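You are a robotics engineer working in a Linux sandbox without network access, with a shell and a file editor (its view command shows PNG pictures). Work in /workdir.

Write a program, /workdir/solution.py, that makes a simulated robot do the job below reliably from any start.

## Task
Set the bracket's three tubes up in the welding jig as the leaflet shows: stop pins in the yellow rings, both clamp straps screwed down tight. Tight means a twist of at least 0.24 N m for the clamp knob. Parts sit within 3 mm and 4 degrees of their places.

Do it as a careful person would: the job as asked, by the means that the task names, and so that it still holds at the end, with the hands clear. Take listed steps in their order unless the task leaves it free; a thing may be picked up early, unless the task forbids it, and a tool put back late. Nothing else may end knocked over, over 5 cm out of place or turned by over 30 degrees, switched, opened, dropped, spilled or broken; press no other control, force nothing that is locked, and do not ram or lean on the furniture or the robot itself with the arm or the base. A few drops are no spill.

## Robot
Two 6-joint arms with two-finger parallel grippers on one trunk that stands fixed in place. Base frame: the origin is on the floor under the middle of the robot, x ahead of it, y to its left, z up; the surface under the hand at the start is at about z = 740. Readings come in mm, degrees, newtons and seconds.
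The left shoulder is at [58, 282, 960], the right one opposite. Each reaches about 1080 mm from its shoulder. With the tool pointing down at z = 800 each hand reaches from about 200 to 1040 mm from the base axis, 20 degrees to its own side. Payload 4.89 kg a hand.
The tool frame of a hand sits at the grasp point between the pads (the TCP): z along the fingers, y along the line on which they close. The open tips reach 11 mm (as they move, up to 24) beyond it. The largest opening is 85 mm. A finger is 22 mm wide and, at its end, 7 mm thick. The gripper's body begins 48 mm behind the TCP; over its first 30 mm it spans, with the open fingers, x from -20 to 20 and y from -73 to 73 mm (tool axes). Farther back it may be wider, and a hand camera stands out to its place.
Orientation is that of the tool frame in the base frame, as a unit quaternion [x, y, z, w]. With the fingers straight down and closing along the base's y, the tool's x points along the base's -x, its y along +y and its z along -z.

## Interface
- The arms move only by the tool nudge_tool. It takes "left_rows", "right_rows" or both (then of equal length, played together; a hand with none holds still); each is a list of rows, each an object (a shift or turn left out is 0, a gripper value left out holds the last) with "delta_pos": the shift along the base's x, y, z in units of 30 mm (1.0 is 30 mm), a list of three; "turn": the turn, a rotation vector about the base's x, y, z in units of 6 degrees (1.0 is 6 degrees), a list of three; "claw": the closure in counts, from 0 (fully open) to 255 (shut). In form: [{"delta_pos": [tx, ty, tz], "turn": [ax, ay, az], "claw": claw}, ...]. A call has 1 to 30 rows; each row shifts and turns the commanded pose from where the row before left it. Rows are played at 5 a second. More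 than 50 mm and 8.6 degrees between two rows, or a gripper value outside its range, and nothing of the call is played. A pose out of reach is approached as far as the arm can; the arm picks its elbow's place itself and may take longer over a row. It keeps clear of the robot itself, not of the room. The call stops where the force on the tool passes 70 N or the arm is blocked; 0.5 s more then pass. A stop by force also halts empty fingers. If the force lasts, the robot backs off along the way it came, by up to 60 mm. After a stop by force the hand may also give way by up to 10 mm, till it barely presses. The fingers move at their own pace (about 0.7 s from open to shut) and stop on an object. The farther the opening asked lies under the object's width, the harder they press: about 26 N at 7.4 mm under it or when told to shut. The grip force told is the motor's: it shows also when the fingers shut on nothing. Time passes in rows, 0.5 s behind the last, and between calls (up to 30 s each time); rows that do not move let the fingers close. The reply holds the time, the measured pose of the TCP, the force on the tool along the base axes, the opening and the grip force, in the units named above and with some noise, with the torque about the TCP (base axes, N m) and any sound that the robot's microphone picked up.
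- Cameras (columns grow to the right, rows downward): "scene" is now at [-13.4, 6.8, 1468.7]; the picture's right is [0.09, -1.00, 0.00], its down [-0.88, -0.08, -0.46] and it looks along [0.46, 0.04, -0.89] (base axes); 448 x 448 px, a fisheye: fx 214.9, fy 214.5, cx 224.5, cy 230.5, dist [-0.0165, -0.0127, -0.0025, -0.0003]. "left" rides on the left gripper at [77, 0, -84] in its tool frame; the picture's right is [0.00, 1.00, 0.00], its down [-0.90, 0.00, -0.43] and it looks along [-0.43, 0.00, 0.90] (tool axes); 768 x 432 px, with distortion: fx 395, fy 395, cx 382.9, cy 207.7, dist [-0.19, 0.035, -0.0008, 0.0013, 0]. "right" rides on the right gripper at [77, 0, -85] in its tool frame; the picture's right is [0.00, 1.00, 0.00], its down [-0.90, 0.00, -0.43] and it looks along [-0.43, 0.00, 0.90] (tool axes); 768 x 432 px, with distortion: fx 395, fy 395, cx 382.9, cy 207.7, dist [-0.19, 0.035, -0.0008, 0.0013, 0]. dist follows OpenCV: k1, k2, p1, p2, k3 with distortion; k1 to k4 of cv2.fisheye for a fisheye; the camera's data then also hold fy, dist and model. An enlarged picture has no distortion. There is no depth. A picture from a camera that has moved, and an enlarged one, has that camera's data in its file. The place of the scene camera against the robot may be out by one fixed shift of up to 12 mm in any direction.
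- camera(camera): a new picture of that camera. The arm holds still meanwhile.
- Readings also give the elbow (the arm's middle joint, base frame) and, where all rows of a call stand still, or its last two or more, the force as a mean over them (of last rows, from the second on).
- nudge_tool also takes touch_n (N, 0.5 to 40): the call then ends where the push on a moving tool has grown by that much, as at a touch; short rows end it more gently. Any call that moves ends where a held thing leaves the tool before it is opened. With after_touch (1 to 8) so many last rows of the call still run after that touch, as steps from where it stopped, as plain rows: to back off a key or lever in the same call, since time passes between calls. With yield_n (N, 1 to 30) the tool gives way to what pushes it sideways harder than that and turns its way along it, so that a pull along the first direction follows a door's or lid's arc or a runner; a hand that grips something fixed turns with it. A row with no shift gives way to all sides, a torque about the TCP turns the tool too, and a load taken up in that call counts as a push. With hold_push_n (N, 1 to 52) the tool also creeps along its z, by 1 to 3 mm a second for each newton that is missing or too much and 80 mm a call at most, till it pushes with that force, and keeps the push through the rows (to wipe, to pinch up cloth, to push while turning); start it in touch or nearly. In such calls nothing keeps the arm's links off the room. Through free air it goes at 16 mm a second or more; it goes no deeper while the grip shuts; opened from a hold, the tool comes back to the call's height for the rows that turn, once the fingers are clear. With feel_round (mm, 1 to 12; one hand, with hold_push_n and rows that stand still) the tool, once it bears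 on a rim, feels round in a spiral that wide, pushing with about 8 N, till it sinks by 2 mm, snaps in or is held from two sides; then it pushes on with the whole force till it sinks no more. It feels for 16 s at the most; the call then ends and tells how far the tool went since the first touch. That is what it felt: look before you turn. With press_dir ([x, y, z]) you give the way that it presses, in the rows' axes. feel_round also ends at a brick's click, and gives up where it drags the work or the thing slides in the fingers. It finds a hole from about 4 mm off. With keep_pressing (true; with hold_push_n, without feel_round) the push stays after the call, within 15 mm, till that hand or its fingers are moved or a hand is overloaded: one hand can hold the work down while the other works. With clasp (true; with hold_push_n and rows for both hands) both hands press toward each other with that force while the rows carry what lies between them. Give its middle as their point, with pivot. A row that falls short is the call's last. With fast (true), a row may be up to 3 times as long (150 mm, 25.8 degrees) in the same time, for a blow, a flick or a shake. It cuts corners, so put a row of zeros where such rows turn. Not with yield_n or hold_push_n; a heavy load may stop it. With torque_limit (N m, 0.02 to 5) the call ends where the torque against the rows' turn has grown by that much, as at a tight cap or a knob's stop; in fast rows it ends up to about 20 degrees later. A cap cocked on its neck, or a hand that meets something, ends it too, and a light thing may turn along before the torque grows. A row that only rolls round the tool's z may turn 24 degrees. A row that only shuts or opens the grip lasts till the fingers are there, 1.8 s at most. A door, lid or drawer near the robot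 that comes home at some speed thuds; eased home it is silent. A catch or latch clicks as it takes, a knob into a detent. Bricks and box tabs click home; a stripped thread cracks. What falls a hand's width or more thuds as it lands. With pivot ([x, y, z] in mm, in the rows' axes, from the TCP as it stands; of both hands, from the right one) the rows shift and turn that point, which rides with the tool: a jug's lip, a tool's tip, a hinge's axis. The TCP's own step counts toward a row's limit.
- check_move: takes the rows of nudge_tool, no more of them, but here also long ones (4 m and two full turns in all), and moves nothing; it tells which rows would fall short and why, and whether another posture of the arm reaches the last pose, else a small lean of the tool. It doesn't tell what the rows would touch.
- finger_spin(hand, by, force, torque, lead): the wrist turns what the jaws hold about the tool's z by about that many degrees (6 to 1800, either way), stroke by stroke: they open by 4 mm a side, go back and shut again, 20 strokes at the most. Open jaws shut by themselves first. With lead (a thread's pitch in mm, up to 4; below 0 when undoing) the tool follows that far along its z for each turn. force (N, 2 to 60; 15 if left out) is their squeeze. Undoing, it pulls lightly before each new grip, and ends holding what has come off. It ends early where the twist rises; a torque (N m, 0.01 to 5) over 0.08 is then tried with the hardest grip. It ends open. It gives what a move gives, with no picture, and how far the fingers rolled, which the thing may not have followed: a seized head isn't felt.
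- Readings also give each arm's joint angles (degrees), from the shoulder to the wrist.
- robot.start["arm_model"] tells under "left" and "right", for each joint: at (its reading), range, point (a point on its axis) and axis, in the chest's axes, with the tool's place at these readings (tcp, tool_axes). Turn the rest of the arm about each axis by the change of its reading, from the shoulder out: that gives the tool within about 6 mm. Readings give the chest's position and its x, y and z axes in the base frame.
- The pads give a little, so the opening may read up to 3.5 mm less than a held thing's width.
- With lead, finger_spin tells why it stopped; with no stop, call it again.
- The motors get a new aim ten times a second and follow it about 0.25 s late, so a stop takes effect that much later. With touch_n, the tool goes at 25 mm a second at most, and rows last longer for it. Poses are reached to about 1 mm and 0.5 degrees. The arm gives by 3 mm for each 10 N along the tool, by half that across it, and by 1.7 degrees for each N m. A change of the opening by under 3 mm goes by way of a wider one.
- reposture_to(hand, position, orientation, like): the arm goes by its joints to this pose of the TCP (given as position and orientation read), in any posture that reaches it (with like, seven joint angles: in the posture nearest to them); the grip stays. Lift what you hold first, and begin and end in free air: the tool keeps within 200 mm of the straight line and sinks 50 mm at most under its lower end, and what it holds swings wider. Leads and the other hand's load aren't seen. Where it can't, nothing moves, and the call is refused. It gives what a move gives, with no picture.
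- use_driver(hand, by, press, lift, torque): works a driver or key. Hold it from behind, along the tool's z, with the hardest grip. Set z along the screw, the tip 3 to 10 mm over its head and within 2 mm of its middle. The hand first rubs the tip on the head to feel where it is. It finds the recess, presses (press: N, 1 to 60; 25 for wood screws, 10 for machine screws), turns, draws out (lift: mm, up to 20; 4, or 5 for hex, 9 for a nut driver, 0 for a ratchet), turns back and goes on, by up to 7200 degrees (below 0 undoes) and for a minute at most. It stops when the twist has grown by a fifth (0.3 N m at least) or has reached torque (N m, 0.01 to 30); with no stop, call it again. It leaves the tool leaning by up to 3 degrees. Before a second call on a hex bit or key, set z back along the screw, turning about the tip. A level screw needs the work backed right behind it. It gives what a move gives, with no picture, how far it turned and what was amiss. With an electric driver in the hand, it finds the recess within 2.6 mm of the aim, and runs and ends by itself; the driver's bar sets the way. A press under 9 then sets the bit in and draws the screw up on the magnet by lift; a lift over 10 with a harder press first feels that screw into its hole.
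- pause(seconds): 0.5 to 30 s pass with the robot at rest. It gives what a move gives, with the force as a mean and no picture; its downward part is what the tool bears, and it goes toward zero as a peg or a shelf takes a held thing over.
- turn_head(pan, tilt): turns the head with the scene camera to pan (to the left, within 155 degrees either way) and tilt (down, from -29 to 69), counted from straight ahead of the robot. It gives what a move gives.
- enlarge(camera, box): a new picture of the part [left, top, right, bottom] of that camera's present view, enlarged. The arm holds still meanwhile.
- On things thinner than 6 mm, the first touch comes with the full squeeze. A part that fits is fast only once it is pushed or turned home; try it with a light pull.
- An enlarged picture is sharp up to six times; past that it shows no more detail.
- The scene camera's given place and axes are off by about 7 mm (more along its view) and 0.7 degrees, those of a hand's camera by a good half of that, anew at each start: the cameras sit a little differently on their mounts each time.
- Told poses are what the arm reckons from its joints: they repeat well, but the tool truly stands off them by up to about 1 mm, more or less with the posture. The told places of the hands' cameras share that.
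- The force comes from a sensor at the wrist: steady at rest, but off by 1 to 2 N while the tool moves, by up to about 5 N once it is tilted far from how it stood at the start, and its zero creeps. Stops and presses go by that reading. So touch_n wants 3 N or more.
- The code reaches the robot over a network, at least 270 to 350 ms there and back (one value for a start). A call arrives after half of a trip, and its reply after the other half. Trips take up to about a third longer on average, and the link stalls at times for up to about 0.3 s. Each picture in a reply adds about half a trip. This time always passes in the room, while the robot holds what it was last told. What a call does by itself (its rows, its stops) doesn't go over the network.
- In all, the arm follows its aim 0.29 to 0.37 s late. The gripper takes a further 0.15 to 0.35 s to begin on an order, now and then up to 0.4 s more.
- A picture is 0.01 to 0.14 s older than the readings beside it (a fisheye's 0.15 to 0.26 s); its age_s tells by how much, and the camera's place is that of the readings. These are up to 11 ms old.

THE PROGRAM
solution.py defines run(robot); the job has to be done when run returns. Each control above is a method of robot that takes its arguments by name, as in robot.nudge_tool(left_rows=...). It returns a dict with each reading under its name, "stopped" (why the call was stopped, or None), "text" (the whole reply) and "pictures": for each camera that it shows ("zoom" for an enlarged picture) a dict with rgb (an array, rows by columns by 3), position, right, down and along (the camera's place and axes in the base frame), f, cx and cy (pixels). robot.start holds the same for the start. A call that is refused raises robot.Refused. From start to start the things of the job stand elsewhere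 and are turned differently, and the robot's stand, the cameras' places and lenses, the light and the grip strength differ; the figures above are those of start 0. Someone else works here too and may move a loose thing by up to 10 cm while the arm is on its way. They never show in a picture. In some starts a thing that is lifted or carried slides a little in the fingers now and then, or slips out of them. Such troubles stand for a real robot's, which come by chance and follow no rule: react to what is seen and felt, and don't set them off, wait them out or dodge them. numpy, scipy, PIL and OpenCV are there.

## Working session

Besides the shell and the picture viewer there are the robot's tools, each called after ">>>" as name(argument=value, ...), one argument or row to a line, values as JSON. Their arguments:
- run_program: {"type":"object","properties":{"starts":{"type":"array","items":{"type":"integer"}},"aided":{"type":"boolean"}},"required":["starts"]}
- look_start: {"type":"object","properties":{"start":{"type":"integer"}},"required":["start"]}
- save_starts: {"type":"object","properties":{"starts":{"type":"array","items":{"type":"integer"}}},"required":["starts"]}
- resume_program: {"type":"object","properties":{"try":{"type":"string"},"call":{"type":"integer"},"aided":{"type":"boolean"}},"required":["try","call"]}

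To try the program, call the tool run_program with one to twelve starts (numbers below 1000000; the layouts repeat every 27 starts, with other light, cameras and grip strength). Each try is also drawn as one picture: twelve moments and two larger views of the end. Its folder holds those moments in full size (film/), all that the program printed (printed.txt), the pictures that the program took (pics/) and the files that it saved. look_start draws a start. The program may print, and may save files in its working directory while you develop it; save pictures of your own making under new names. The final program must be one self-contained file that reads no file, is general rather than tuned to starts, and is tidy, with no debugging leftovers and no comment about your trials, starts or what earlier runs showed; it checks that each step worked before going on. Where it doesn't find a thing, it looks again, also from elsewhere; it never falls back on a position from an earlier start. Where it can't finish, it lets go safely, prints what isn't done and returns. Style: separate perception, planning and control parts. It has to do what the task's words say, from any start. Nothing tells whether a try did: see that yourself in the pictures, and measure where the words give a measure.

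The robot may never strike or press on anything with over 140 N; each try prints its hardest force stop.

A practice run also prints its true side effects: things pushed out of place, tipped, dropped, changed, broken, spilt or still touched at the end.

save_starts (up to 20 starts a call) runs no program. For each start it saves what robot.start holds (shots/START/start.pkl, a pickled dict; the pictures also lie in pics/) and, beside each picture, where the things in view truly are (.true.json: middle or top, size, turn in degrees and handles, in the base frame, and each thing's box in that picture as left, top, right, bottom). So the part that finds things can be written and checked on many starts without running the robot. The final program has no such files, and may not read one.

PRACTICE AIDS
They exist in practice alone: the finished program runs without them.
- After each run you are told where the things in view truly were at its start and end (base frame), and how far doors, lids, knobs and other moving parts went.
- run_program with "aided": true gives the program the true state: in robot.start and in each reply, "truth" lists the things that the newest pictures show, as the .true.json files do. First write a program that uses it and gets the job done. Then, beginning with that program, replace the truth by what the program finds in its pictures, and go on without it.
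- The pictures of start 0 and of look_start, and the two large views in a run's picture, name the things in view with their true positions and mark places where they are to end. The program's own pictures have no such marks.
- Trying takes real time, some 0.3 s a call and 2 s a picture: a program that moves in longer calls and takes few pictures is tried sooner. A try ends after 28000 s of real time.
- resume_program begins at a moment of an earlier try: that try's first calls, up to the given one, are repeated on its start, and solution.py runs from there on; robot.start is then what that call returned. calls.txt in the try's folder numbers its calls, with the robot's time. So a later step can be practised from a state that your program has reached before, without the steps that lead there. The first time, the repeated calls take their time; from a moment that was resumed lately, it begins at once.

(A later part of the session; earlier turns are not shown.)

```bash
cd /workdir && cat src/e_plan.py
```

```text
# ======================================================================================
# Planning: grasps, places to look from, and ways to get there
# ======================================================================================

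APPROACH = 70.0
CLEAR_LEVEL = 78.0


def gaps(points, needs, solids, within=20.0):
    """The room left between the points and each solid that is near them."""
    found = []
    for solid in nearby(solids, points, within):
        near = ((points > solid.low - within) & (points < solid.high + within)).all(1)
        if near.any():
            found.append((solid.distance(points[near]) - needs[near]).min())
    return np.array(found)


def hand_gaps(tools, opening, solids):
    points, needs = hand_skin(round(opening))
    return gaps(np.vstack([apply(tool, points) for tool in tools]), np.tile(needs, len(tools)), solids)


def height_of_hand(scene, tool):
    """How high the open hand's lowest point is over the jig."""
    return apply(tool, hand_skin(WIDEST)[0])[:, 2].min() - scene.jig[2, 3]


def finger_places(tools):
    """About where the two fingertips are for each tool pose."""
    return np.stack([tools[..., :3, :] @ [0, side, 20, 1] for side in (20, -20)], -2)


def crowding(tool, width, opening, solids, own, slides=()):
    """The cost of how near the hand comes to things as it closes in on a part or leaves it; the bench comes first."""
    closed = hand_gaps([tool] + [moved(tool, -sum(slides[i:])) for i in range(len(slides))], width, solids[1:])
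    if (closed < 0.6).any():
        return np.inf
    swept = [tool @ shift(0, 0, -back) for back in (0, 8, 18, 35, APPROACH)]
    room = np.r_[closed, hand_gaps(swept, opening, solids[1:] + own)]
    floor = np.r_[hand_gaps([tool], width, solids[:1]), hand_gaps([tool], opening, solids[:1])]
    if (np.r_[room, floor] < 0.6).any():
        return np.inf
    return float(np.sum(np.maximum(5 - np.r_[room, floor], 0) ** 2) / 8 + 2 * np.sum(np.maximum(2.5 - room, 0) ** 2))


def strain(arm, tools):
    """The cost of each tool pose for the arm; infinite where it is out of reach."""
    postures = arm.postures(tools)
    lean = np.degrees(np.arccos(np.clip(-tools[..., 2, 2], -1, 1)))
    roll = np.abs(postures[..., 5])
    across = -np.sign(arm.shoulder[1]) * tools[..., 1, 3]
    cost = ((lean / 22) ** 2 + (np.maximum(30 - arm.spare_reach(postures), 0) / 12) ** 2
            + roll / 200 + (np.maximum(roll - 150, 0) / 12) ** 2 + (np.maximum(across - 150, 0) / 80) ** 2)
    return np.where(arm.reaches(tools) & (across < 340), cost, np.inf)


def round_hold(kind, height, depth, tilt, flip):
    """The tool's pose in a round part's frame, with the fingertips `depth` past the point at `height` on its axis."""
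    attitude = turn("y", tilt) @ turn("z", flip) @ FINGERS_DOWN
    return shift(0, 0, height) @ attitude @ shift(0, 0, depth - finger_tip(kind.width))


@lru_cache(maxsize=None)
def holds(kind):
    """Ways to hold a kind of part, as the tool's poses in the part's frame, and their costs."""
    options = []
    if kind.round:
        seats = [(1, 8, 0.0), (1, 3, 1.0), (8, 6, 0.7)] if kind is PIN else [(5, 7, 0.0), (5, 3, 1.0), (-1, 5, 3.0)]
        for (height, depth, cost), tilt, flip in product(seats, [*range(0, 91, 10), 125, 135, 145], (0, 180)):
            options.append((round_hold(kind, height, depth, tilt, flip), cost))
    else:
        (length, _, top), tip = kind.points.max(0), finger_tip(kind.width)
        pad = corners(np.linspace(-11, 11, 12), [0], np.linspace(tip - 38, tip, 39))
        floors = [(-5, 0.0), (1.2, 0.3)] if kind is STRAP else [(3, 0.0), (9, 1.5)]
        for (floor, cost), tilt, flip in product(floors, range(-60, 61, 10), (0, 180)):
            hold = turn("y", tilt) @ turn("z", flip) @ FINGERS_DOWN
            hold = moved(hold, UP * (floor - top - apply(hold, pad)[:, 2].min()))
            touching = apply(hold, pad)[np.abs(apply(hold, pad)[:, 2]) <= top]
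            for offset in (0, 7, -7, 14, -14, 24, -24, 36, -36, 50, -50):
                if abs(offset) < 0.5 * length:
                    options.append((moved(hold, (offset - touching[:, 0].mean(), 0, 0)),
                                    cost + 60 / len(touching) + (offset / 15) ** 2))
    return np.array([hold for hold, _ in options]), np.array([cost for _, cost in options])


def equivalents(kind, pose):
    """The poses in which the part fills the same space, each with a cost of nothing."""
    if kind.round:
        if abs(pose[2, 2]) < 0.7:
            pose = pose @ turn("z", heading(inverse(pose)[:2, 2]))
        return [(pose @ turn("z", spin), 0.0) for spin in range(0, 360, 15)]
    return [(right_way_up(kind, pose) @ turn("z", spin), 0.0) for spin in ((0,) if kind is BRACE else (0, 180))]


@dataclass
class Transfer:
    """One hand's taking of a part from `source` to `target`."""
    hand: str
    hold: np.ndarray
    source: np.ndarray
    target: np.ndarray
    opening: float
    cost: float
    final: bool


def lifted(scene, kind, pose):
    """The part raised straight up until it is clear of all that stands on the jig."""
    return moved(pose, UP * max(scene.jig[2, 3] + CLEAR_LEVEL - bottom_of(kind, pose), 0))


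def plan_transfer(scene, arms, part, sources, targets, limit=60.0, final=True):
    """The cheapest direct transfer, or None; sources and targets are (pose, cost) pairs."""
    kind, solids, own = part.kind, scene.obstacles(part), part.solids()
    grips, grip_costs = holds(kind)
    openings = [(14, 0.0), (7, 2.0)] + [(24, 2.0), (36, 3.0)] * (kind.round and not final)
    slides = SLIDES[kind] @ scene.jig[:3, :3].T if final and kind in SLIDES else ()
    best = None

    def strains(arm, options):
        poses = np.array([pose for pose, _ in options])
        rises = np.array([lifted(scene, kind, pose) for pose in poses])
        tools = poses[None] @ grips[:, None]
        free = arm.reaches(tools @ shift(0, 0, -APPROACH)) & arm.reaches((0.5 * (poses + rises))[None] @ grips[:, None])
        repeats = sum(np.linalg.norm(finger_places(tools)[..., 0, :] - place, axis=-1) < 6 for place in scene.tried)
        return np.where(free, strain(arm, tools) + [cost for _, cost in options] + 6 * repeats, np.inf)

    def cheapest(grip, options, costs, openings, bound, taken):
        choice = (bound, None, None)
        for index in np.argsort(costs):
            for opening, extra in openings:
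                if costs[index] + extra < choice[0]:
                    pose = options[index][0]
                    near = (Part(kind, pose).solids(), slides) if taken else (own,)
                    cost = costs[index] + extra + crowding(pose @ grip, kind.width, kind.width + opening, solids, *near)
                    if cost < choice[0]:
                        choice = (cost, pose, kind.width + opening)
        return choice

    for hand, arm in arms.items() if sources and targets else ():
        taking, putting = strains(arm, sources), strains(arm, targets)
        least = grip_costs + taking.min(1) + putting.min(1)
        for i in np.argsort(least):
            if least[i] >= limit:
                break
            budget = limit - grip_costs[i]
            take, source, opening = cheapest(grips[i], sources, taking[i], openings, budget - putting[i].min(), False)
            if source is not None:
                put, target, _ = cheapest(grips[i], targets, putting[i], [(8, 0.0)], budget - take, True)
                if target is not None:
                    limit = grip_costs[i] + take + put
                    best = Transfer(hand, grips[i], source, target, opening, limit, final)
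    return best


def room_around(scene, part, pose):
    """How far each point on the part, in this pose, is from all else; the bench's edge counts too."""
    skin = apply(pose, part.kind.skin)
    local = apply(inverse(scene.jig), skin)[:, :2]
    to_things = [solid.distance(skin) for solid in nearby(scene.obstacles(part)[1:], skin, 30)]
    return np.min([*(local - BENCH.low[:2]).T + 10, *(BENCH.high[:2] - local).T, *to_things], 0)


def free_spots(scene, part):
    """Poses for the part on clear bench, handy ones first; a round part that is upside down is laid on its side."""
    kind, attitude = part.kind, frame(axes=levelled(part.kind, part.pose)[:3, :3])
    standing = kind.round and attitude[2, 2] > 0.7
    rest = set_on(kind, turn("y", 90) if kind.round and not standing else attitude, scene.jig[2, 3] + BENCH_LEVEL)
    places = apply(scene.jig, corners(np.arange(-170, 140, 30), np.arange(-480, 481, 30), [0])) * [1, 1, 0]
    order = np.linalg.norm(places[:, :2] - part.centre[:2], axis=1) + 2 * np.maximum(places[:, 0] - 800, 0)
    for place in places[np.argsort(order)]:
        poses = [moved(turn("z", yaw) @ rest, place) for yaw in ((0,) if standing else range(0, 360, 45))]
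        poses = [pose for pose in poses if room_around(scene, part, pose).min() > 28]
        if poses:
            yield poses


def spare_places(scene, part):
    """Targets for a part that only has to get out of the way."""
    poses = [pose for spot in islice(free_spots(scene, part), 0, 24, 4) for pose in spot]
    return [option for pose in poses for option in equivalents(part.kind, pose)]


def loose_fits(part):
    """Poses into which the shutting fingers would level or swivel the part; good enough on the way to clear bench."""
    kind = part.kind
    rest = set_on(kind, levelled(kind, part.pose), bottom_of(kind, part.pose))
    poses = [rest] if lean_of(kind, part.pose) > 5 else []
    if kind.round and abs(rest[2, 2]) < 0.7:
        middle = apply(rest, (kind.points.min(0) + kind.points.max(0)) / 2)
        poses += [frame(middle) @ turn("z", swivel) @ frame(axes=rest[:3, :3]) for swivel in (-60, -30, 30, 60, 90)]
    return [(twin, 4.0) for pose in poses for twin, _ in equivalents(kind, pose)]


def plan_tipping(scene, arms, part):
    """A transfer that takes a bar by its upper edge and leans it over on clear bench, so that it falls flat."""
    kind, pose = part.kind, right_way_up(part.kind, part.pose)
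    source = shift(*pose[:2, 3], bottom_of(kind, pose) + 21.5) @ turn("z", heading(pose[:3, 0]))
    lean = turn("x", -55 * np.sign(roll_of(pose)))
    targets = [(shift(*rest[:2, 3], scene.jig[2, 3] + BENCH_LEVEL + 32) @ turn("z", heading(rest[:3, 0])) @ lean, 0.0)
               for spot in islice(free_spots(scene, part), 0, 40, 4) for rest in spot]
    return plan_transfer(scene, arms, part, [(source, 0.0)], targets, final=False)


def plan_move(scene, arms, part, targets):
    """The next transfer that brings a part to one of the targets, by way of clear bench if need be."""
    kind, sources = part.kind, equivalents(part.kind, part.pose)
    direct = plan_transfer(scene, arms, part, sources, targets)
    if direct is not None and direct.cost < 22:
        return direct
    if not kind.round and abs(roll_of(right_way_up(kind, part.pose))) > 22:
        return plan_tipping(scene, arms, part) or direct
    sources += loose_fits(part)
    escape = plan_transfer(scene, arms, part, sources, spare_places(scene, part), final=False)
    limit = 80.0 if direct is None else direct.cost - 10
    for spot in islice(free_spots(scene, part), 0, 24, 4) if escape is not None else ():
        onward = [(pose, plan_transfer(scene, arms, part, equivalents(kind, pose), targets, 25)) for pose in spot]
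        stops = [(twin, plan.cost) for pose, plan in onward if plan is not None for twin, _ in equivalents(kind, pose)]
        first = plan_transfer(scene, arms, part, sources, stops, limit, final=False)
        if first is not None:
            return first
    return direct or escape


@dataclass
class Push:
    """Shut fingers that come down at `tool` and shove a part over the bench `by` a shift."""
    hand: str
    tool: np.ndarray
    by: np.ndarray


def pushing_tools(part, way):
    """Tool poses with the shut fingers just behind a part that is to go this way."""
    level = max(bottom_of(part.kind, part.pose) + 2.5, apply(part.pose, part.kind.points)[:, 2].max() - 11)
    for yaw, tilt in product((0, 90, 180, 270), range(-60, 61, 10)):
        tool = turn("z", heading(way) + yaw) @ turn("y", tilt) @ FINGERS_DOWN
        tips = apply(tool, np.vstack([pad.points for pad in fingers(0)[:2]]))
        tool = moved(tool, [*part.centre[:2], level] - tips[tips[:, 2] < tips[:, 2].min() + 0.1].mean(0))
        while (hand_gaps([tool], 0, part.solids()) < 4).any():
            tool = moved(tool, -3 * way)
        yield tool


def plan_push(scene, arms, part):
    """A push that brings a part which no grip can get at nearer, or out from between other things."""
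    def awkwardness(by):
        distance = min(norm((part.centre + by - arm.shoulder)[:2]) for arm in arms.values())
        hemmed_in = (room_around(scene, part, moved(part.pose, by)) < 20).mean()
        return 10 * hemmed_in + max(distance - 820, 0) / 20 + norm(by) / 100

    along = heading(part.pose[:3, 2 if part.kind.round and abs(part.pose[2, 2]) < 0.7 else 0])
    shifts = [length * turn("z", along + way)[:3, 0] for way in (0, 90, 180, 270) for length in (40, 80, 120, 160)]
    least, shares = min(room_around(scene, part, part.pose).min(), 6) - 1.5, np.linspace(0, 1, 17)
    for by in sorted(shifts, key=awkwardness):
        if all(room_around(scene, part, moved(part.pose, share * by)).min() > least for share in shares):
            offsets = [50 * UP, 20 * UP, *(share * by for share in shares)]
            paths = [np.array([moved(tool, step) for step in offsets]) for tool in pushing_tools(part, by / norm(by))]
            options = [(strain(arm, path).max(), hand, path) for hand, arm in arms.items() for path in paths]
            for cost, hand, path in sorted(options, key=lambda option: option[0]):
                if np.isfinite(cost) and (hand_gaps(path, 0, scene.obstacles(part)) > 2).all():
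                    return Push(hand, path[2], by)
    return None


def plan_set_down(scene, arm, part, in_hand):
    """A pose on clear bench for a part that is in the hand already."""
    solids = scene.obstacles()
    for spot in islice(free_spots(scene, part), 40):
        poses = [frame(pose[:3, 3]) @ turn("z", spin) @ frame(axes=pose[:3, :3])
                 for pose in spot for spin in (range(0, 360, 30) if len(spot) == 1 and part.kind.round else (0,))]
        costs = strain(arm, np.array(poses) @ inverse(in_hand))
        best = poses[costs.argmin()]
        if costs.min() < 12 and (hand_gaps([best @ inverse(in_hand)], part.kind.width + 9, solids[1:]) > 4).all():
            return best
    return None


def calibration_poses(arm, jig):
    """Tool poses that show the jig from different sides and with the hand turned differently."""
    bearing, side = heading(jig[:3, 3] - arm.shoulder), np.sign(arm.shoulder[1])
    for yaw, tilt, distance in ((0, 0, 400), (0, 25, 250), (90, -5, 300), (-90, -5, 300), (-150, -35, 330)):
        attitude = turn("z", bearing + side * yaw) @ turn("y", -tilt) @ FINGERS_DOWN
        camera = attitude @ CAMERA @ turn("x", 7)
        posture = arm.postures(moved(attitude, jig[:3, 3] - distance * camera[:3, 2] - camera[:3, 3]))
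        posture[1] -= max(15 - arm.spare_reach(posture), 0)
        yield arm.pose(posture)


@lru_cache(maxsize=None)
def outlooks():
    """Tool attitudes that put a point well above the fingers in the picture, and the line of sight of each."""
    sight = (CAMERA @ turn("x", 10))[:3, :3]
    directions = [np.eye(4)] + [turn("z", way) @ turn("y", tilt) @ turn("z", -way)
                                for tilt in (12, 22, 32, 42, 52) for way in range(0, 360, 20)]
    cameras = np.array([(way @ turn("z", spin) @ turn("x", 180))[:3, :3]
                        for way in directions for spin in range(0, 360, 15)])
    return np.array([frame(axes=camera @ sight.T) for camera in cameras]), cameras[:, :, 2]


def plan_look(scene, arm, now, points, towards, distance):
    """A tool pose from which the camera sees the points, looking about `towards`; and its cost."""
    tools, sights = outlooks()
    middle = (points.min(0) + points.max(0)) / 2
    options = []
    for stretch in (1.0, 1.3):
        tools = tools.copy()
        tools[:, :3, 3] = middle - stretch * distance * sights - tools[:, :3, :3] @ CAMERA[:3, 3]
        cameras = tools @ CAMERA
        local = (points[None] - cameras[:, None, :3, 3]) @ cameras[:, :3, :3]
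        x, y = np.moveaxis(local[..., :2] / np.maximum(local[..., 2:], 1), -1, 0)
        unseen = np.maximum.reduce([np.abs(x) - 1.0, -y - 0.5, y - 0.14, 0 * x]).mean(1)
        change = np.abs(arm.postures(tools) - arm.postures(now))[:, 3:].sum(1)
        costs = (0.25 * strain(arm, tools) + 60 * unseen + change / 120 + 5 * (stretch - 1)
                 + (np.degrees(np.arccos(np.clip(sights @ towards / norm(towards), -1, 1))) / 8) ** 2)
        options += [(costs[i], tools[i]) for i in np.argsort(costs)[:150] if np.isfinite(costs[i])]
    solids = scene.obstacles()
    for cost, tool in sorted(options, key=lambda option: option[0]):
        if height_of_hand(scene, tool) > CLEAR_LEVEL - 15 and not (hand_gaps([tool], WIDEST, solids) < 15).any():
            return tool, cost
    return None, np.inf


def plan_route(scene, arm, start, end, opening, load=None):
    """Tool poses that lead up, over and down from start to end; `load` is a held part's points in the tool's frame."""
    points, needs = hand_skin(round(opening))
    if load is not None:
        points, needs = np.vstack([points, load]), np.r_[needs, np.zeros(len(load))]
    first, last = arm.postures(start), arm.postures(end)

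    def leg(a, b):
        steps = max(norm(arm.pose(a)[:3, 3] - arm.pose(b)[:3, 3]) / 35, np.abs(a - b)[[0, 3, 4, 5]].sum() / 7.5)
        postures = np.linspace(a, b, int(np.ceil(steps)) + 1)[1:]
        postures[:, 1] -= np.maximum(3 - arm.spare_reach(postures), 0)
        return [arm.pose(posture) for posture in postures]

    def room(pose):
        return min(gaps(apply(pose, points), needs, [scene.leaflet]), default=np.inf)

    least = min(10.0, room(start) - 2, room(end) - 2)
    hang = max(pose[2, 3] - apply(pose, points)[:, 2].min() for pose in [start] + leg(first, last))
    cruise = scene.jig[2, 3] + CLEAR_LEVEL + hang
    for back, rise in ((0, 0), (50, 0), (100, 30), (200, 60), (300, 150)):
        stations = [first, first.copy(), first.copy(), last.copy(), last.copy(), last]
        for station in stations[1:5]:
            station[2] = max(station[2], cruise + rise)
        for station in stations[2:4]:
            station[1] = min(station[1], max(station[1] - back, 520))
        route = [pose for a, b in zip(stations, stations[1:]) for pose in leg(a, b)]
        if all(room(pose) >= least for pose in route):
            return route[:-1] + [end]
    return None


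@dataclass
class Stroke:
    """A hand's grip on a knob in the knob's frame, and the turns about the stud between which it can screw."""
    hand: str
    hold: np.ndarray
    first: float
    last: float


def plan_stroke(scene, arms, knob):
    """The longest stroke with the most upright hand; far studs need the hand to lean."""
    solids, spins = scene.obstacles(knob), np.arange(360, -360, -6)
    options = []
    for (hand, arm), tilt, flip in product(arms.items(), range(0, 41, 5), (0, 180)):
        hold = round_hold(KNOB, 5, 7, tilt, flip)
        tools = np.array([frame(knob.centre) @ turn("z", spin) @ hold for spin in spins])
        free = arm.reaches(tools, 12, 8) & arm.reaches(tools @ shift(0, 0, -APPROACH))
        edges = np.flatnonzero(np.diff(np.r_[0, free, 0]))
        for begin, end in zip(edges[::2], edges[1::2] - 1):
            if end - begin >= 8:
                options.append((tilt / 5 + 40 / (end - begin) + strain(arm, tools[begin:end]).mean() / 4,
                                tools[begin:end + 1:3], Stroke(hand, hold, spins[begin], spins[end])))
    for _, tools, stroke in sorted(options, key=lambda option: option[0]):
        if not (hand_gaps([moved(tool, -7 * UP) for tool in tools], KNOB.width + 12, solids) < 2).any():
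            return stroke
    return None
```

```bash
cd /workdir; cat dev/devtail.py; cat dev/build.py; cat dev/check.py; ls dev
```

```text
# ---- development wrapper
import pickle, traceback
np.set_printoptions(suppress=True, linewidth=250, precision=1)
DEV = {"log": [], "out": [], "views": []}
NAMES_ = {'stop pin': PIN, 'clamp knob': KNOB, 'clamp strap': STRAP, 'long leg tube': LONG, 'short leg tube': SHORT, 'mitred brace': BRACE}
def trace(*a):
    DEV["out"].append(f"[{len(DEV['log'])}] " + " ".join(str(x) for x in a))
    if DEV.get("echo"): print(DEV["out"][-1])
def truth_error(kind, pose):
    c = [t for t in DEV.get("truth") or [] if NAMES_.get(t['name']) is kind]
    if not c: return ""
    X = apply(pose, (0, 0, -7)) if kind is PIN else pose[:3, 3]
    t = min(c, key=lambda t: norm(np.array(t['centre']) - X)); ctr = np.array(t['centre'], float); ctr[2] = np.mean(t['foot_top_z'])
    return f"TRUE-this {ctr - X} yaw {0 if kind.round else wrapped(t['yaw'] - heading(pose[:3, 0]), 180):.0f} tilt {t['tilt']}"
class Recorder:
    def __init__(s, robot): s.r = robot; s.start = robot.start; s.Refused = robot.Refused
    def __getattr__(s, name):
        def call(**kw):
            out = getattr(s.r, name)(**kw)
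            if out.get("truth"): DEV["truth"] = out["truth"]
            DEV["log"].append((name, kw, {k: ({c: {a: b for a, b in p.items() if a != "rgb"} for c, p in v.items()} if k == "pictures" else v) for k, v in out.items()}))
            if out.get("stopped") and "force on the tool changed" not in out["stopped"] and "torque" not in out["stopped"]: trace("STOP", out["stopped"][:200])
            return out
        return call
_print = print
def print(*a):
    if not DEV.get("echo"): trace("PRINT", *a)
    _print(*a)
_look = Arm.look
def _recorded_look(arm, *a, **k):
    view = _look(arm, *a, **k); scene = DEV["job"].scene
    DEV["views"].append((view, dict(call=len(DEV["log"]), hand=arm.name, jig=scene.jig, leaflet=scene.leaflet.points, truth=DEV.get("truth"),
        parts=[(p.kind.name, p.pose.copy(), p.placed) for p in scene.parts], load=arm.load and (arm.load.kind.name, arm.load.pose))))
    for old, _ in DEV["views"][:-14]:
        for key in ("channels", "log_colour", "likeness"): old.__dict__.pop(key, None)
    return view
Arm.look = _recorded_look
def dump_views(path):
    pickle.dump([{**info, **{k: getattr(v, k) for k in ("told", "pose", "focal", "centre", "distortion", "size", "tool", "opening", "wood")}} for v, info in DEV["views"]], open(path, "wb"))
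def run(robot):
    try:
        DEV["job"] = Job(Recorder(robot))
        DEV["job"].run()
    except Exception:
        print(traceback.format_exc()[-1200:])
    finally:
        if not DEV.get("echo"):
            open("trace.txt", "w").write("\n".join(DEV["out"]) + "\n")
            pickle.dump(({k: v for k, v in robot.start.items() if k != "pictures"}, DEV["log"]), open("log.pkl", "wb"))
            dump_views("views.pkl")
import sys,glob,re
src=''.join(open(f).read() for f in sorted(glob.glob('/workdir/src/*.py')))
if 'final' in sys.argv:
    import ast
    drop=set()
    for n in ast.walk(ast.parse(src)):
        if isinstance(n,ast.Expr) and isinstance(n.value,ast.Call) and getattr(n.value.func,'id','')=='trace': drop|=set(range(n.lineno,n.end_lineno+1))
    src=''.join(l for i,l in enumerate(src.splitlines(True),1) if i not in drop)
else:
    src+=open('/workdir/dev/devtail.py').read()
    for a in sys.argv[1:]: src+=open(a).read()
open('/workdir/solution.py','w').write(src); print(len(src.splitlines()),'lines')
"""final true places of an aided run against the targets"""
import sys,glob,pickle,numpy as np
T={'long leg tube':[(75,-12.5,768,90)],'short leg tube':[(-25,100,768,0)],'mitred brace':[(18.66,43.66,768,-45)],'stop pin':[(100,-75,766,None),(-50,125,766,None),(0,25,766,None)],
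   'clamp strap':[(37.5,-106.8,785,0),(-85,62.5,785,90)],'clamp knob':[(37.5,-106.8,801,None),(-85,62.5,801,None)]}
for d in sorted(glob.glob('/workdir/runs/'+sys.argv[1]+'*')):
    st,log=pickle.load(open(d+'/log.pkl','rb')); jig=pickle.load(open(d+'/views.pkl','rb'))[-1]['jig']
    J=np.array([813.2+50*round((jig[0,3]-813)/50),50*round(jig[1,3]/50)-0.2])
    tr=[o['truth'] for n,kw,o in log if n=='camera' and o.get('truth')][-2:]
    out=[]
    for name,ts in T.items():
        for x,y,z,yaw in ts:
            c=[t for q in tr for t in q if t['name']==name]
            if not c: out.append(name+' unseen'); continue
            t=min(c,key=lambda t:np.hypot(*(np.array(t['centre'][:2])-J-(x,y))))
            e=np.array(t['centre'])-(*J,0)-(x,y,z); a=0 if yaw is None else (t['yaw']-yaw+90)%180-90
            out.append((round(float(np.linalg.norm(e)),1),abs(a),name))
    print(d[-14:],max(o for o in out if not isinstance(o,str)),'max yaw',max(o[1] for o in out if not isinstance(o,str)),[o for o in out if isinstance(o,str)])
ba.py
bad1.pkl
bad2.pkl
base.py
bias.py
bias2.py
build.py
calls.py
check.py
col.py
d1.py
devtail.py
ed.py
exp1.py
exp2.py
exp3.py
exp4.py
exp5.py
exp6.py
exp_base.py
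exp_help.py
geo.py
grip.py
ih2.py
ih3.py
inhand.py
jigs.pkl
jigs.py
knob.py
lib.py
lint.py
m1.png
m2.png
mc.py
mc2.py
meas.py
models0.py
mont.py
moves.py
ov.py
p1.py
p2.py
pl.py
q1.py
q2.py
q3.py
q4.py
q5.py
q6.py
reach.py
rel.py
replay.py
scene0.pkl
scene10.pkl
scene14.pkl
scene24.pkl
scene4.pkl
scene6.pkl
sits.py
sits2.py
slip.py
st.py
sum.py
t1.png
t2.png
t_edge.py
tile.py
tk.py
tri.py
truths.py
x0.npy
```

>>> run_program(
  starts=[1001,1002,1003,1004,1005,1006],
)

```text
start 1001: the program ran to its end; ended at 1216 s after 468 calls; force stops 0; side effects: none; picture: runs/029_start1001/film.png
truly, at the start (base frame, mm): long leg tube middle [744.0, 229.0, 752.0], turned 171.0 degrees; short leg tube middle [836.0, 324.0, 752.0], turned 24.0 degrees; mitred brace middle [743.0, 469.0, 752.0], turned 30.0 degrees; stop pin middle [1004.0, -224.0, 764.0], turned 132.0 degrees; stop pin middle [637.0, -282.0, 764.0], turned 36.0 degrees; stop pin middle [811.0, -375.0, 764.0], turned 40.0 degrees; clamp strap middle [758.0, -235.0, 758.0], turned 0.0 degrees; clamp strap middle [760.0, -294.0, 758.0], turned -10.0 degrees; clamp knob middle [654.0, -362.0, 752.0], turned 3.0 degrees; clamp knob middle [638.0, -87.0, 752.0], turned 100.0 degrees
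truly, at the end (base frame, mm): long leg tube middle [888.0, -13.0, 768.0], turned 90.0 degrees; short leg tube middle [788.0, 100.0, 768.0], turned 0.0 degrees; mitred brace middle [831.0, 44.0, 768.0], turned -44.0 degrees; stop pin middle [813.0, 25.0, 766.0], turned 172.0 degrees; stop pin middle [913.0, -75.0, 766.0], turned 52.0 degrees; stop pin middle [763.0, 125.0, 766.0], turned 74.0 degrees; clamp strap middle [851.0, -107.0, 785.0], turned 0.0 degrees; clamp strap middle [728.0, 62.0, 785.0], turned 90.0 degrees; clamp knob middle [851.0, -107.0, 801.0], turned -20.0 degrees; clamp knob middle [728.0, 63.0, 801.0], turned 82.0 degrees
Trouble: the clamp knob is no longer where it was.
The bracket is set up and both knobs are tight.

start 1002: the program ran to its end; ended at 1196 s after 448 calls; force stops 0; side effects: none; picture: runs/029_start1002/film.png
truly, at the start (base frame, mm): long leg tube middle [741.0, 256.0, 752.0], turned -14.0 degrees; short leg tube middle [864.0, 423.0, 752.0], turned 6.0 degrees; mitred brace middle [710.0, 351.0, 752.0], turned 4.0 degrees; stop pin middle [850.0, -339.0, 764.0], turned -75.0 degrees; stop pin middle [1054.0, -368.0, 764.0], turned 134.0 degrees; stop pin middle [676.0, -192.0, 764.0], turned -95.0 degrees; clamp strap middle [767.0, -191.0, 744.0], turned -4.0 degrees; clamp strap middle [757.0, -295.0, 758.0], turned -7.0 degrees; clamp knob middle [761.0, -439.0, 752.0], turned 70.0 degrees; clamp knob middle [621.0, -114.0, 752.0], turned -9.0 degrees
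truly, at the end (base frame, mm): long leg tube middle [888.0, -13.0, 768.0], turned -90.0 degrees; short leg tube middle [788.0, 100.0, 768.0], turned 0.0 degrees; mitred brace middle [831.0, 44.0, 768.0], turned -44.0 degrees; stop pin middle [913.0, -75.0, 766.0], turned -50.0 degrees; stop pin middle [763.0, 125.0, 766.0], turned 172.0 degrees; stop pin middle [813.0, 25.0, 766.0], turned -108.0 degrees; clamp strap middle [728.0, 62.0, 785.0], turned 90.0 degrees; clamp strap middle [850.0, -107.0, 785.0], turned 0.0 degrees; clamp knob middle [728.0, 62.0, 801.0], turned 69.0 degrees; clamp knob middle [850.0, -107.0, 801.0], turned -40.0 degrees
Trouble: the stop pin is no longer where it was.
The bracket is set up and both knobs are tight.

start 1003: the program ran to its end; ended at 1250 s after 460 calls; force stops 0; side effects: none; picture: runs/029_start1003/film.png
truly, at the start (base frame, mm): long leg tube middle [744.0, 211.0, 752.0], turned 173.0 degrees; short leg tube middle [788.0, 328.0, 752.0], turned 167.0 degrees; mitred brace middle [659.0, -9.0, 752.0], turned -78.0 degrees; stop pin middle [849.0, -264.0, 764.0], turned -13.0 degrees; stop pin middle [634.0, -157.0, 764.0], turned 117.0 degrees; stop pin middle [932.0, -497.0, 764.0], turned -120.0 degrees; clamp strap middle [753.0, -291.0, 758.0], turned 1.0 degrees; clamp strap middle [697.0, -374.0, 751.0], turned -20.0 degrees; clamp knob middle [694.0, -223.0, 752.0], turned -84.0 degrees; clamp knob middle [809.0, -468.0, 752.0], turned 69.0 degrees
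truly, at the end (base frame, mm): long leg tube middle [888.0, -63.0, 768.0], turned -90.0 degrees; short leg tube middle [788.0, 50.0, 768.0], turned 180.0 degrees; mitred brace middle [831.0, -7.0, 768.0], turned -44.0 degrees; stop pin middle [763.0, 75.0, 766.0], turned 19.0 degrees; stop pin middle [813.0, -25.0, 766.0], turned 146.0 degrees; stop pin middle [913.0, -125.0, 766.0], turned -92.0 degrees; clamp strap middle [850.0, -157.0, 785.0], turned 0.0 degrees; clamp strap middle [728.0, 12.0, 785.0], turned 90.0 degrees; clamp knob middle [728.0, 12.0, 801.0], turned -163.0 degrees; clamp knob middle [850.0, -157.0, 801.0], turned 63.0 degrees
Trouble: the fingers shut to 0 mm, which is not the clamp strap.
The bracket is set up and both knobs are tight.

start 1004: the program ran to its end; ended at 1254 s after 462 calls; force stops 0; side effects: none; picture: runs/029_start1004/film.png
truly, at the start (base frame, mm): long leg tube middle [789.0, 269.0, 752.0], turned 9.0 degrees; short leg tube middle [878.0, 454.0, 752.0], turned -172.0 degrees; mitred brace middle [829.0, 349.0, 752.0], turned -2.0 degrees; stop pin middle [1093.0, -279.0, 764.0], turned 89.0 degrees; stop pin middle [1004.0, -180.0, 764.0], turned 101.0 degrees; stop pin middle [816.0, -338.0, 764.0], turned 151.0 degrees; clamp strap middle [723.0, -140.0, 744.0], turned 9.0 degrees; clamp strap middle [763.0, -289.0, 744.0], turned 3.0 degrees; clamp knob middle [672.0, -197.0, 752.0], turned 169.0 degrees; clamp knob middle [658.0, -276.0, 752.0], turned 39.0 degrees
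truly, at the end (base frame, mm): long leg tube middle [888.0, 37.0, 768.0], turned -90.0 degrees; short leg tube middle [787.0, 150.0, 768.0], turned 180.0 degrees; mitred brace middle [831.0, 93.0, 768.0], turned -45.0 degrees; stop pin middle [813.0, 75.0, 766.0], turned 124.0 degrees; stop pin middle [763.0, 175.0, 766.0], turned 117.0 degrees; stop pin middle [913.0, -25.0, 766.0], turned 171.0 degrees; clamp strap middle [728.0, 112.0, 785.0], turned -90.0 degrees; clamp strap middle [850.0, -57.0, 785.0], turned 0.0 degrees; clamp knob middle [850.0, -57.0, 801.0], turned 144.0 degrees; clamp knob middle [728.0, 112.0, 801.0], turned 27.0 degrees
The bracket is set up and both knobs are tight.

start 1005: the program ran to its end; ended at 1311 s after 482 calls; force stops 0; side effects: none; picture: runs/029_start1005/film.png
truly, at the start (base frame, mm): long leg tube middle [782.0, 267.0, 752.0], turned -165.0 degrees; short leg tube middle [765.0, 508.0, 752.0], turned -164.0 degrees; mitred brace middle [744.0, 377.0, 752.0], turned -21.0 degrees; stop pin middle [863.0, -152.0, 752.0], turned 177.0 degrees; stop pin middle [663.0, -37.0, 764.0], turned 49.0 degrees; stop pin middle [1014.0, -119.0, 764.0], turned -178.0 degrees; clamp strap middle [716.0, -140.0, 744.0], turned 7.0 degrees; clamp strap middle [697.0, -266.0, 754.0], turned 1.0 degrees; clamp knob middle [845.0, -293.0, 752.0], turned -60.0 degrees; clamp knob middle [760.0, -345.0, 752.0], turned 25.0 degrees
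truly, at the end (base frame, mm): long leg tube middle [888.0, 37.0, 768.0], turned 90.0 degrees; short leg tube middle [788.0, 150.0, 768.0], turned 180.0 degrees; mitred brace middle [831.0, 93.0, 768.0], turned -44.0 degrees; stop pin middle [813.0, 75.0, 766.0], turned -37.0 degrees; stop pin middle [913.0, -25.0, 766.0], turned 49.0 degrees; stop pin middle [763.0, 175.0, 766.0], turned -162.0 degrees; clamp strap middle [729.0, 112.0, 785.0], turned 90.0 degrees; clamp strap middle [851.0, -57.0, 785.0], turned 0.0 degrees; clamp knob middle [728.0, 112.0, 801.0], turned -61.0 degrees; clamp knob middle [850.0, -57.0, 801.0], turned 16.0 degrees
The bracket is set up and both knobs are tight.

start 1006: the program ran to its end; ended at 1248 s after 441 calls; force stops 0; side effects: none; picture: runs/029_start1006/film.png
truly, at the start (base frame, mm): long leg tube middle [868.0, 153.0, 752.0], turned -18.0 degrees; short leg tube middle [881.0, 282.0, 752.0], turned -24.0 degrees; mitred brace middle [672.0, 226.0, 752.0], turned 118.0 degrees; stop pin middle [967.0, -117.0, 764.0], turned -19.0 degrees; stop pin middle [846.0, -304.0, 764.0], turned 130.0 degrees; stop pin middle [748.0, -412.0, 764.0], turned -46.0 degrees; clamp strap middle [668.0, -248.0, 744.0], turned 8.0 degrees; clamp strap middle [764.0, -362.0, 758.0], turned 1.0 degrees; clamp knob middle [703.0, -511.0, 752.0], turned 137.0 degrees; clamp knob middle [638.0, -474.0, 752.0], turned 140.0 degrees
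truly, at the end (base frame, mm): long leg tube middle [888.0, -63.0, 768.0], turned -90.0 degrees; short leg tube middle [787.0, 50.0, 768.0], turned 0.0 degrees; mitred brace middle [831.0, -7.0, 768.0], turned -45.0 degrees; stop pin middle [813.0, -25.0, 766.0], turned 16.0 degrees; stop pin middle [914.0, -126.0, 766.0], turned 147.0 degrees; stop pin middle [763.0, 75.0, 766.0], turned 1.0 degrees; clamp strap middle [728.0, 12.0, 785.0], turned 90.0 degrees; clamp strap middle [850.0, -157.0, 785.0], turned 0.0 degrees; clamp knob middle [728.0, 13.0, 801.0], turned 156.0 degrees; clamp knob middle [851.0, -157.0, 801.0], turned 148.0 degrees
The bracket is set up and both knobs are tight.
```

```bash
cd /workdir; ls runs/029_start1001 runs/029_start1001/film; ls runs/029_start1001/pics | tail -3; tail -5 runs/029_start1001/calls.txt | cut -c1-300; md5sum solution.py; cp solution.py bak/final_029.py
```

```text
runs/029_start1001:
calls.txt
film
film.png
pics
printed.txt
solution.py

runs/029_start1001/film:
00_0s.png
01_41s.png
02_91s.png
03_133s.png
04_201s.png
05_287s.png
06_402s.png
07_565s.png
08_786s.png
09_921s.png
10_1082s.png
11_1216s.png
520_right.png
523_right.json
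523_right.png
464 1201.7 s camera
465 1208.8 s nudge_tool
466 1210.3 s nudge_tool
467 1210.7 s camera
468 1215.4 s nudge_tool
ca42f89fe02c306cf6984e261ca39d06  solution.py
```

View /workdir/runs/029_start1003/film.png

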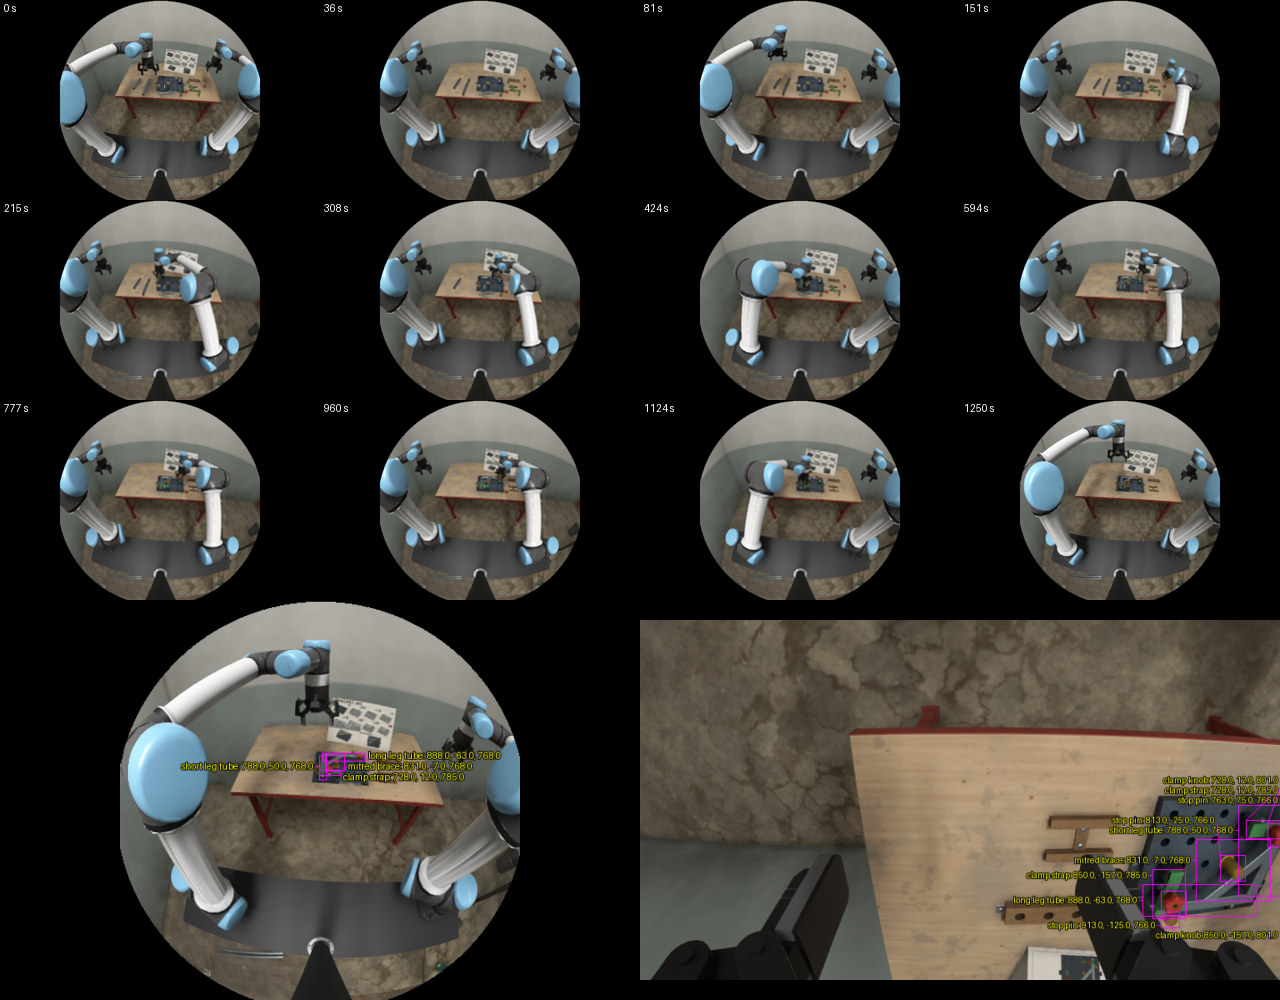

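```bash
cd /workdir && cat dev/tile.py; sed -n 225,300p runs/029_start1003/calls.txt | awk '{printf "%s:%s:%s  ", $1,$2,substr($4,1,3)}'; echo; ls runs/029_start1003/pics/*.png | sed 's/.*\///' | tr '\n' ' '
```

```text
import sys,pickle,cv2,numpy as np
# tile.py out ncols [-r] [-s scale] files...
a=sys.argv[1:]; out=a.pop(0); nc=int(a.pop(0)); rot=False; sc=1; g=1
while a[0].startswith('-'):
    o=a.pop(0)
    if o=='-r': rot=True
    if o=='-s': sc=float(a.pop(0))
    if o=='-g': g=float(a.pop(0))
ims=[]
for f in a:
    im=pickle.load(open(f,'rb'))['rgb'][:,:,::-1] if f.endswith('pkl') else cv2.imread(f)
    if rot: im=im[::-1,::-1]
    im=np.ascontiguousarray(im)
    if g!=1: im=(255*(im/255.)**g).astype(np.uint8)
    if sc!=1: im=cv2.resize(im,None,fx=sc,fy=sc,interpolation=cv2.INTER_AREA if sc<1 else cv2.INTER_CUBIC)
    cv2.putText(im,f.split('/')[-1][:-4],(5,15),0,0.5,(0,255,255),1)
    ims.append(im)
H=max(i.shape[0] for i in ims); W=max(i.shape[1] for i in ims)
nr=-(-len(ims)//nc); T=np.zeros((H*nr,W*nc,3),np.uint8)
for k,i in enumerate(ims): T[k//nc*H:k//nc*H+i.shape[0],k%nc*W:k%nc*W+i.shape[1]]=i
cv2.imwrite(out,T)
225:558.7:nud  226:559.0:cam  227:563.6:nud  228:563.9:cam  229:565.5:nud  230:570.1:nud  231:570.4:cam  232:572.3:nud  233:574.1:nud  234:577.0:nud  235:577.2:cam  236:578.9:nud  237:580.9:nud  238:582.3:nud  239:588.6:nud  240:590.1:nud  241:592.6:nud  242:594.0:nud  243:597.2:nud  244:597.5:cam  245:602.7:nud  246:603.0:cam  247:610.0:nud  248:610.3:cam  249:615.6:nud  250:616.0:cam  251:624.1:nud  252:624.4:cam  253:626.0:nud  254:630.5:nud  255:630.8:cam  256:632.8:nud  257:634.4:nud  258:636.8:nud  259:638.2:nud  260:641.2:nud  261:641.5:cam  262:646.0:nud  263:646.2:cam  264:650.3:nud  265:650.5:cam  266:656.2:nud  267:656.5:cam  268:661.3:nud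  269:661.6:cam  270:663.1:nud  271:667.8:nud  272:668.1:cam  273:670.0:nud  274:672.0:nud  275:677.0:nud  276:677.4:cam  277:679.8:nud  278:681.2:nud  279:687.3:nud  280:688.9:nud  281:691.3:nud  282:692.7:nud  283:696.4:nud  284:696.7:cam  285:701.7:nud  286:701.9:cam  287:705.6:nud  288:705.9:cam  289:709.1:nud  290:709.4:cam  291:713.8:nud  292:714.1:cam  293:721.3:nud  294:722.7:nud  295:723.0:cam  296:726.8:nud  297:727.1:cam  298:731.9:nud  299:732.2:cam  300:734.0:nud  
000_left.png 000_right.png 000_scene.png 004_right.png 006_right.png 009_right.png 011_right.png 015_right.png 017_right.png 024_left.png 026_left.png 029_left.png 032_left.png 034_left.png 039_left.png 043_left.png 046_left.png 051_left.png 054_left.png 058_left.png 062_right.png 065_right.png 067_right.png 071_right.png 076_right.png 087_right.png 089_right.png 092_right.png 094_right.png 097_right.png 099_right.png 104_right.png 114_right.png 117_right.png 119_right.png 121_right.png 124_right.png 127_right.png 132_right.png 156_right.png 159_right.png 162_left.png 165_left.png 167_left.png 170_left.png 175_left.png 194_left.png 197_left.png 199_left.png 201_left.png 204_left.png 208_left.png 212_left.png 233_left.png 235_left.png 238_right.png 240_right.png 243_right.png 246_right.png 250_right.png 262_right.png 264_right.png 266_right.png 268_right.png 271_right.png 274_right.png 278_right.png 288_right.png 290_right.png 292_right.png 294_right.png 296_right.png 300_right.png 306_right.png 308_right.png 310_right.png 312_right.png 315_right.png 318_right.png 322_right.png 331_right.png 333_right.png 335_right.png 337_right.png 339_right.png 342_right.png 344_right.png 346_right.png 351_right.png 362_right.png 364_right.png 366_right.png 423_right.png 425_right.png 427_right.png 429_right.png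 431_right.png 434_right.png 438_right.png 446_right.png 448_right.png 451_left.png 510_left.png 512_left.png 514_left.png 516_left.png 
```

```bash
cd /workdir && P=runs/029_start1003/pics; python dev/tile.py dev/t1.png 2 $P/292_right.png $P/294_right.png $P/296_right.png $P/300_right.png $P/306_right.png $P/308_right.png $P/315_right.png $P/318_right.png
```

```text
(no output)
```

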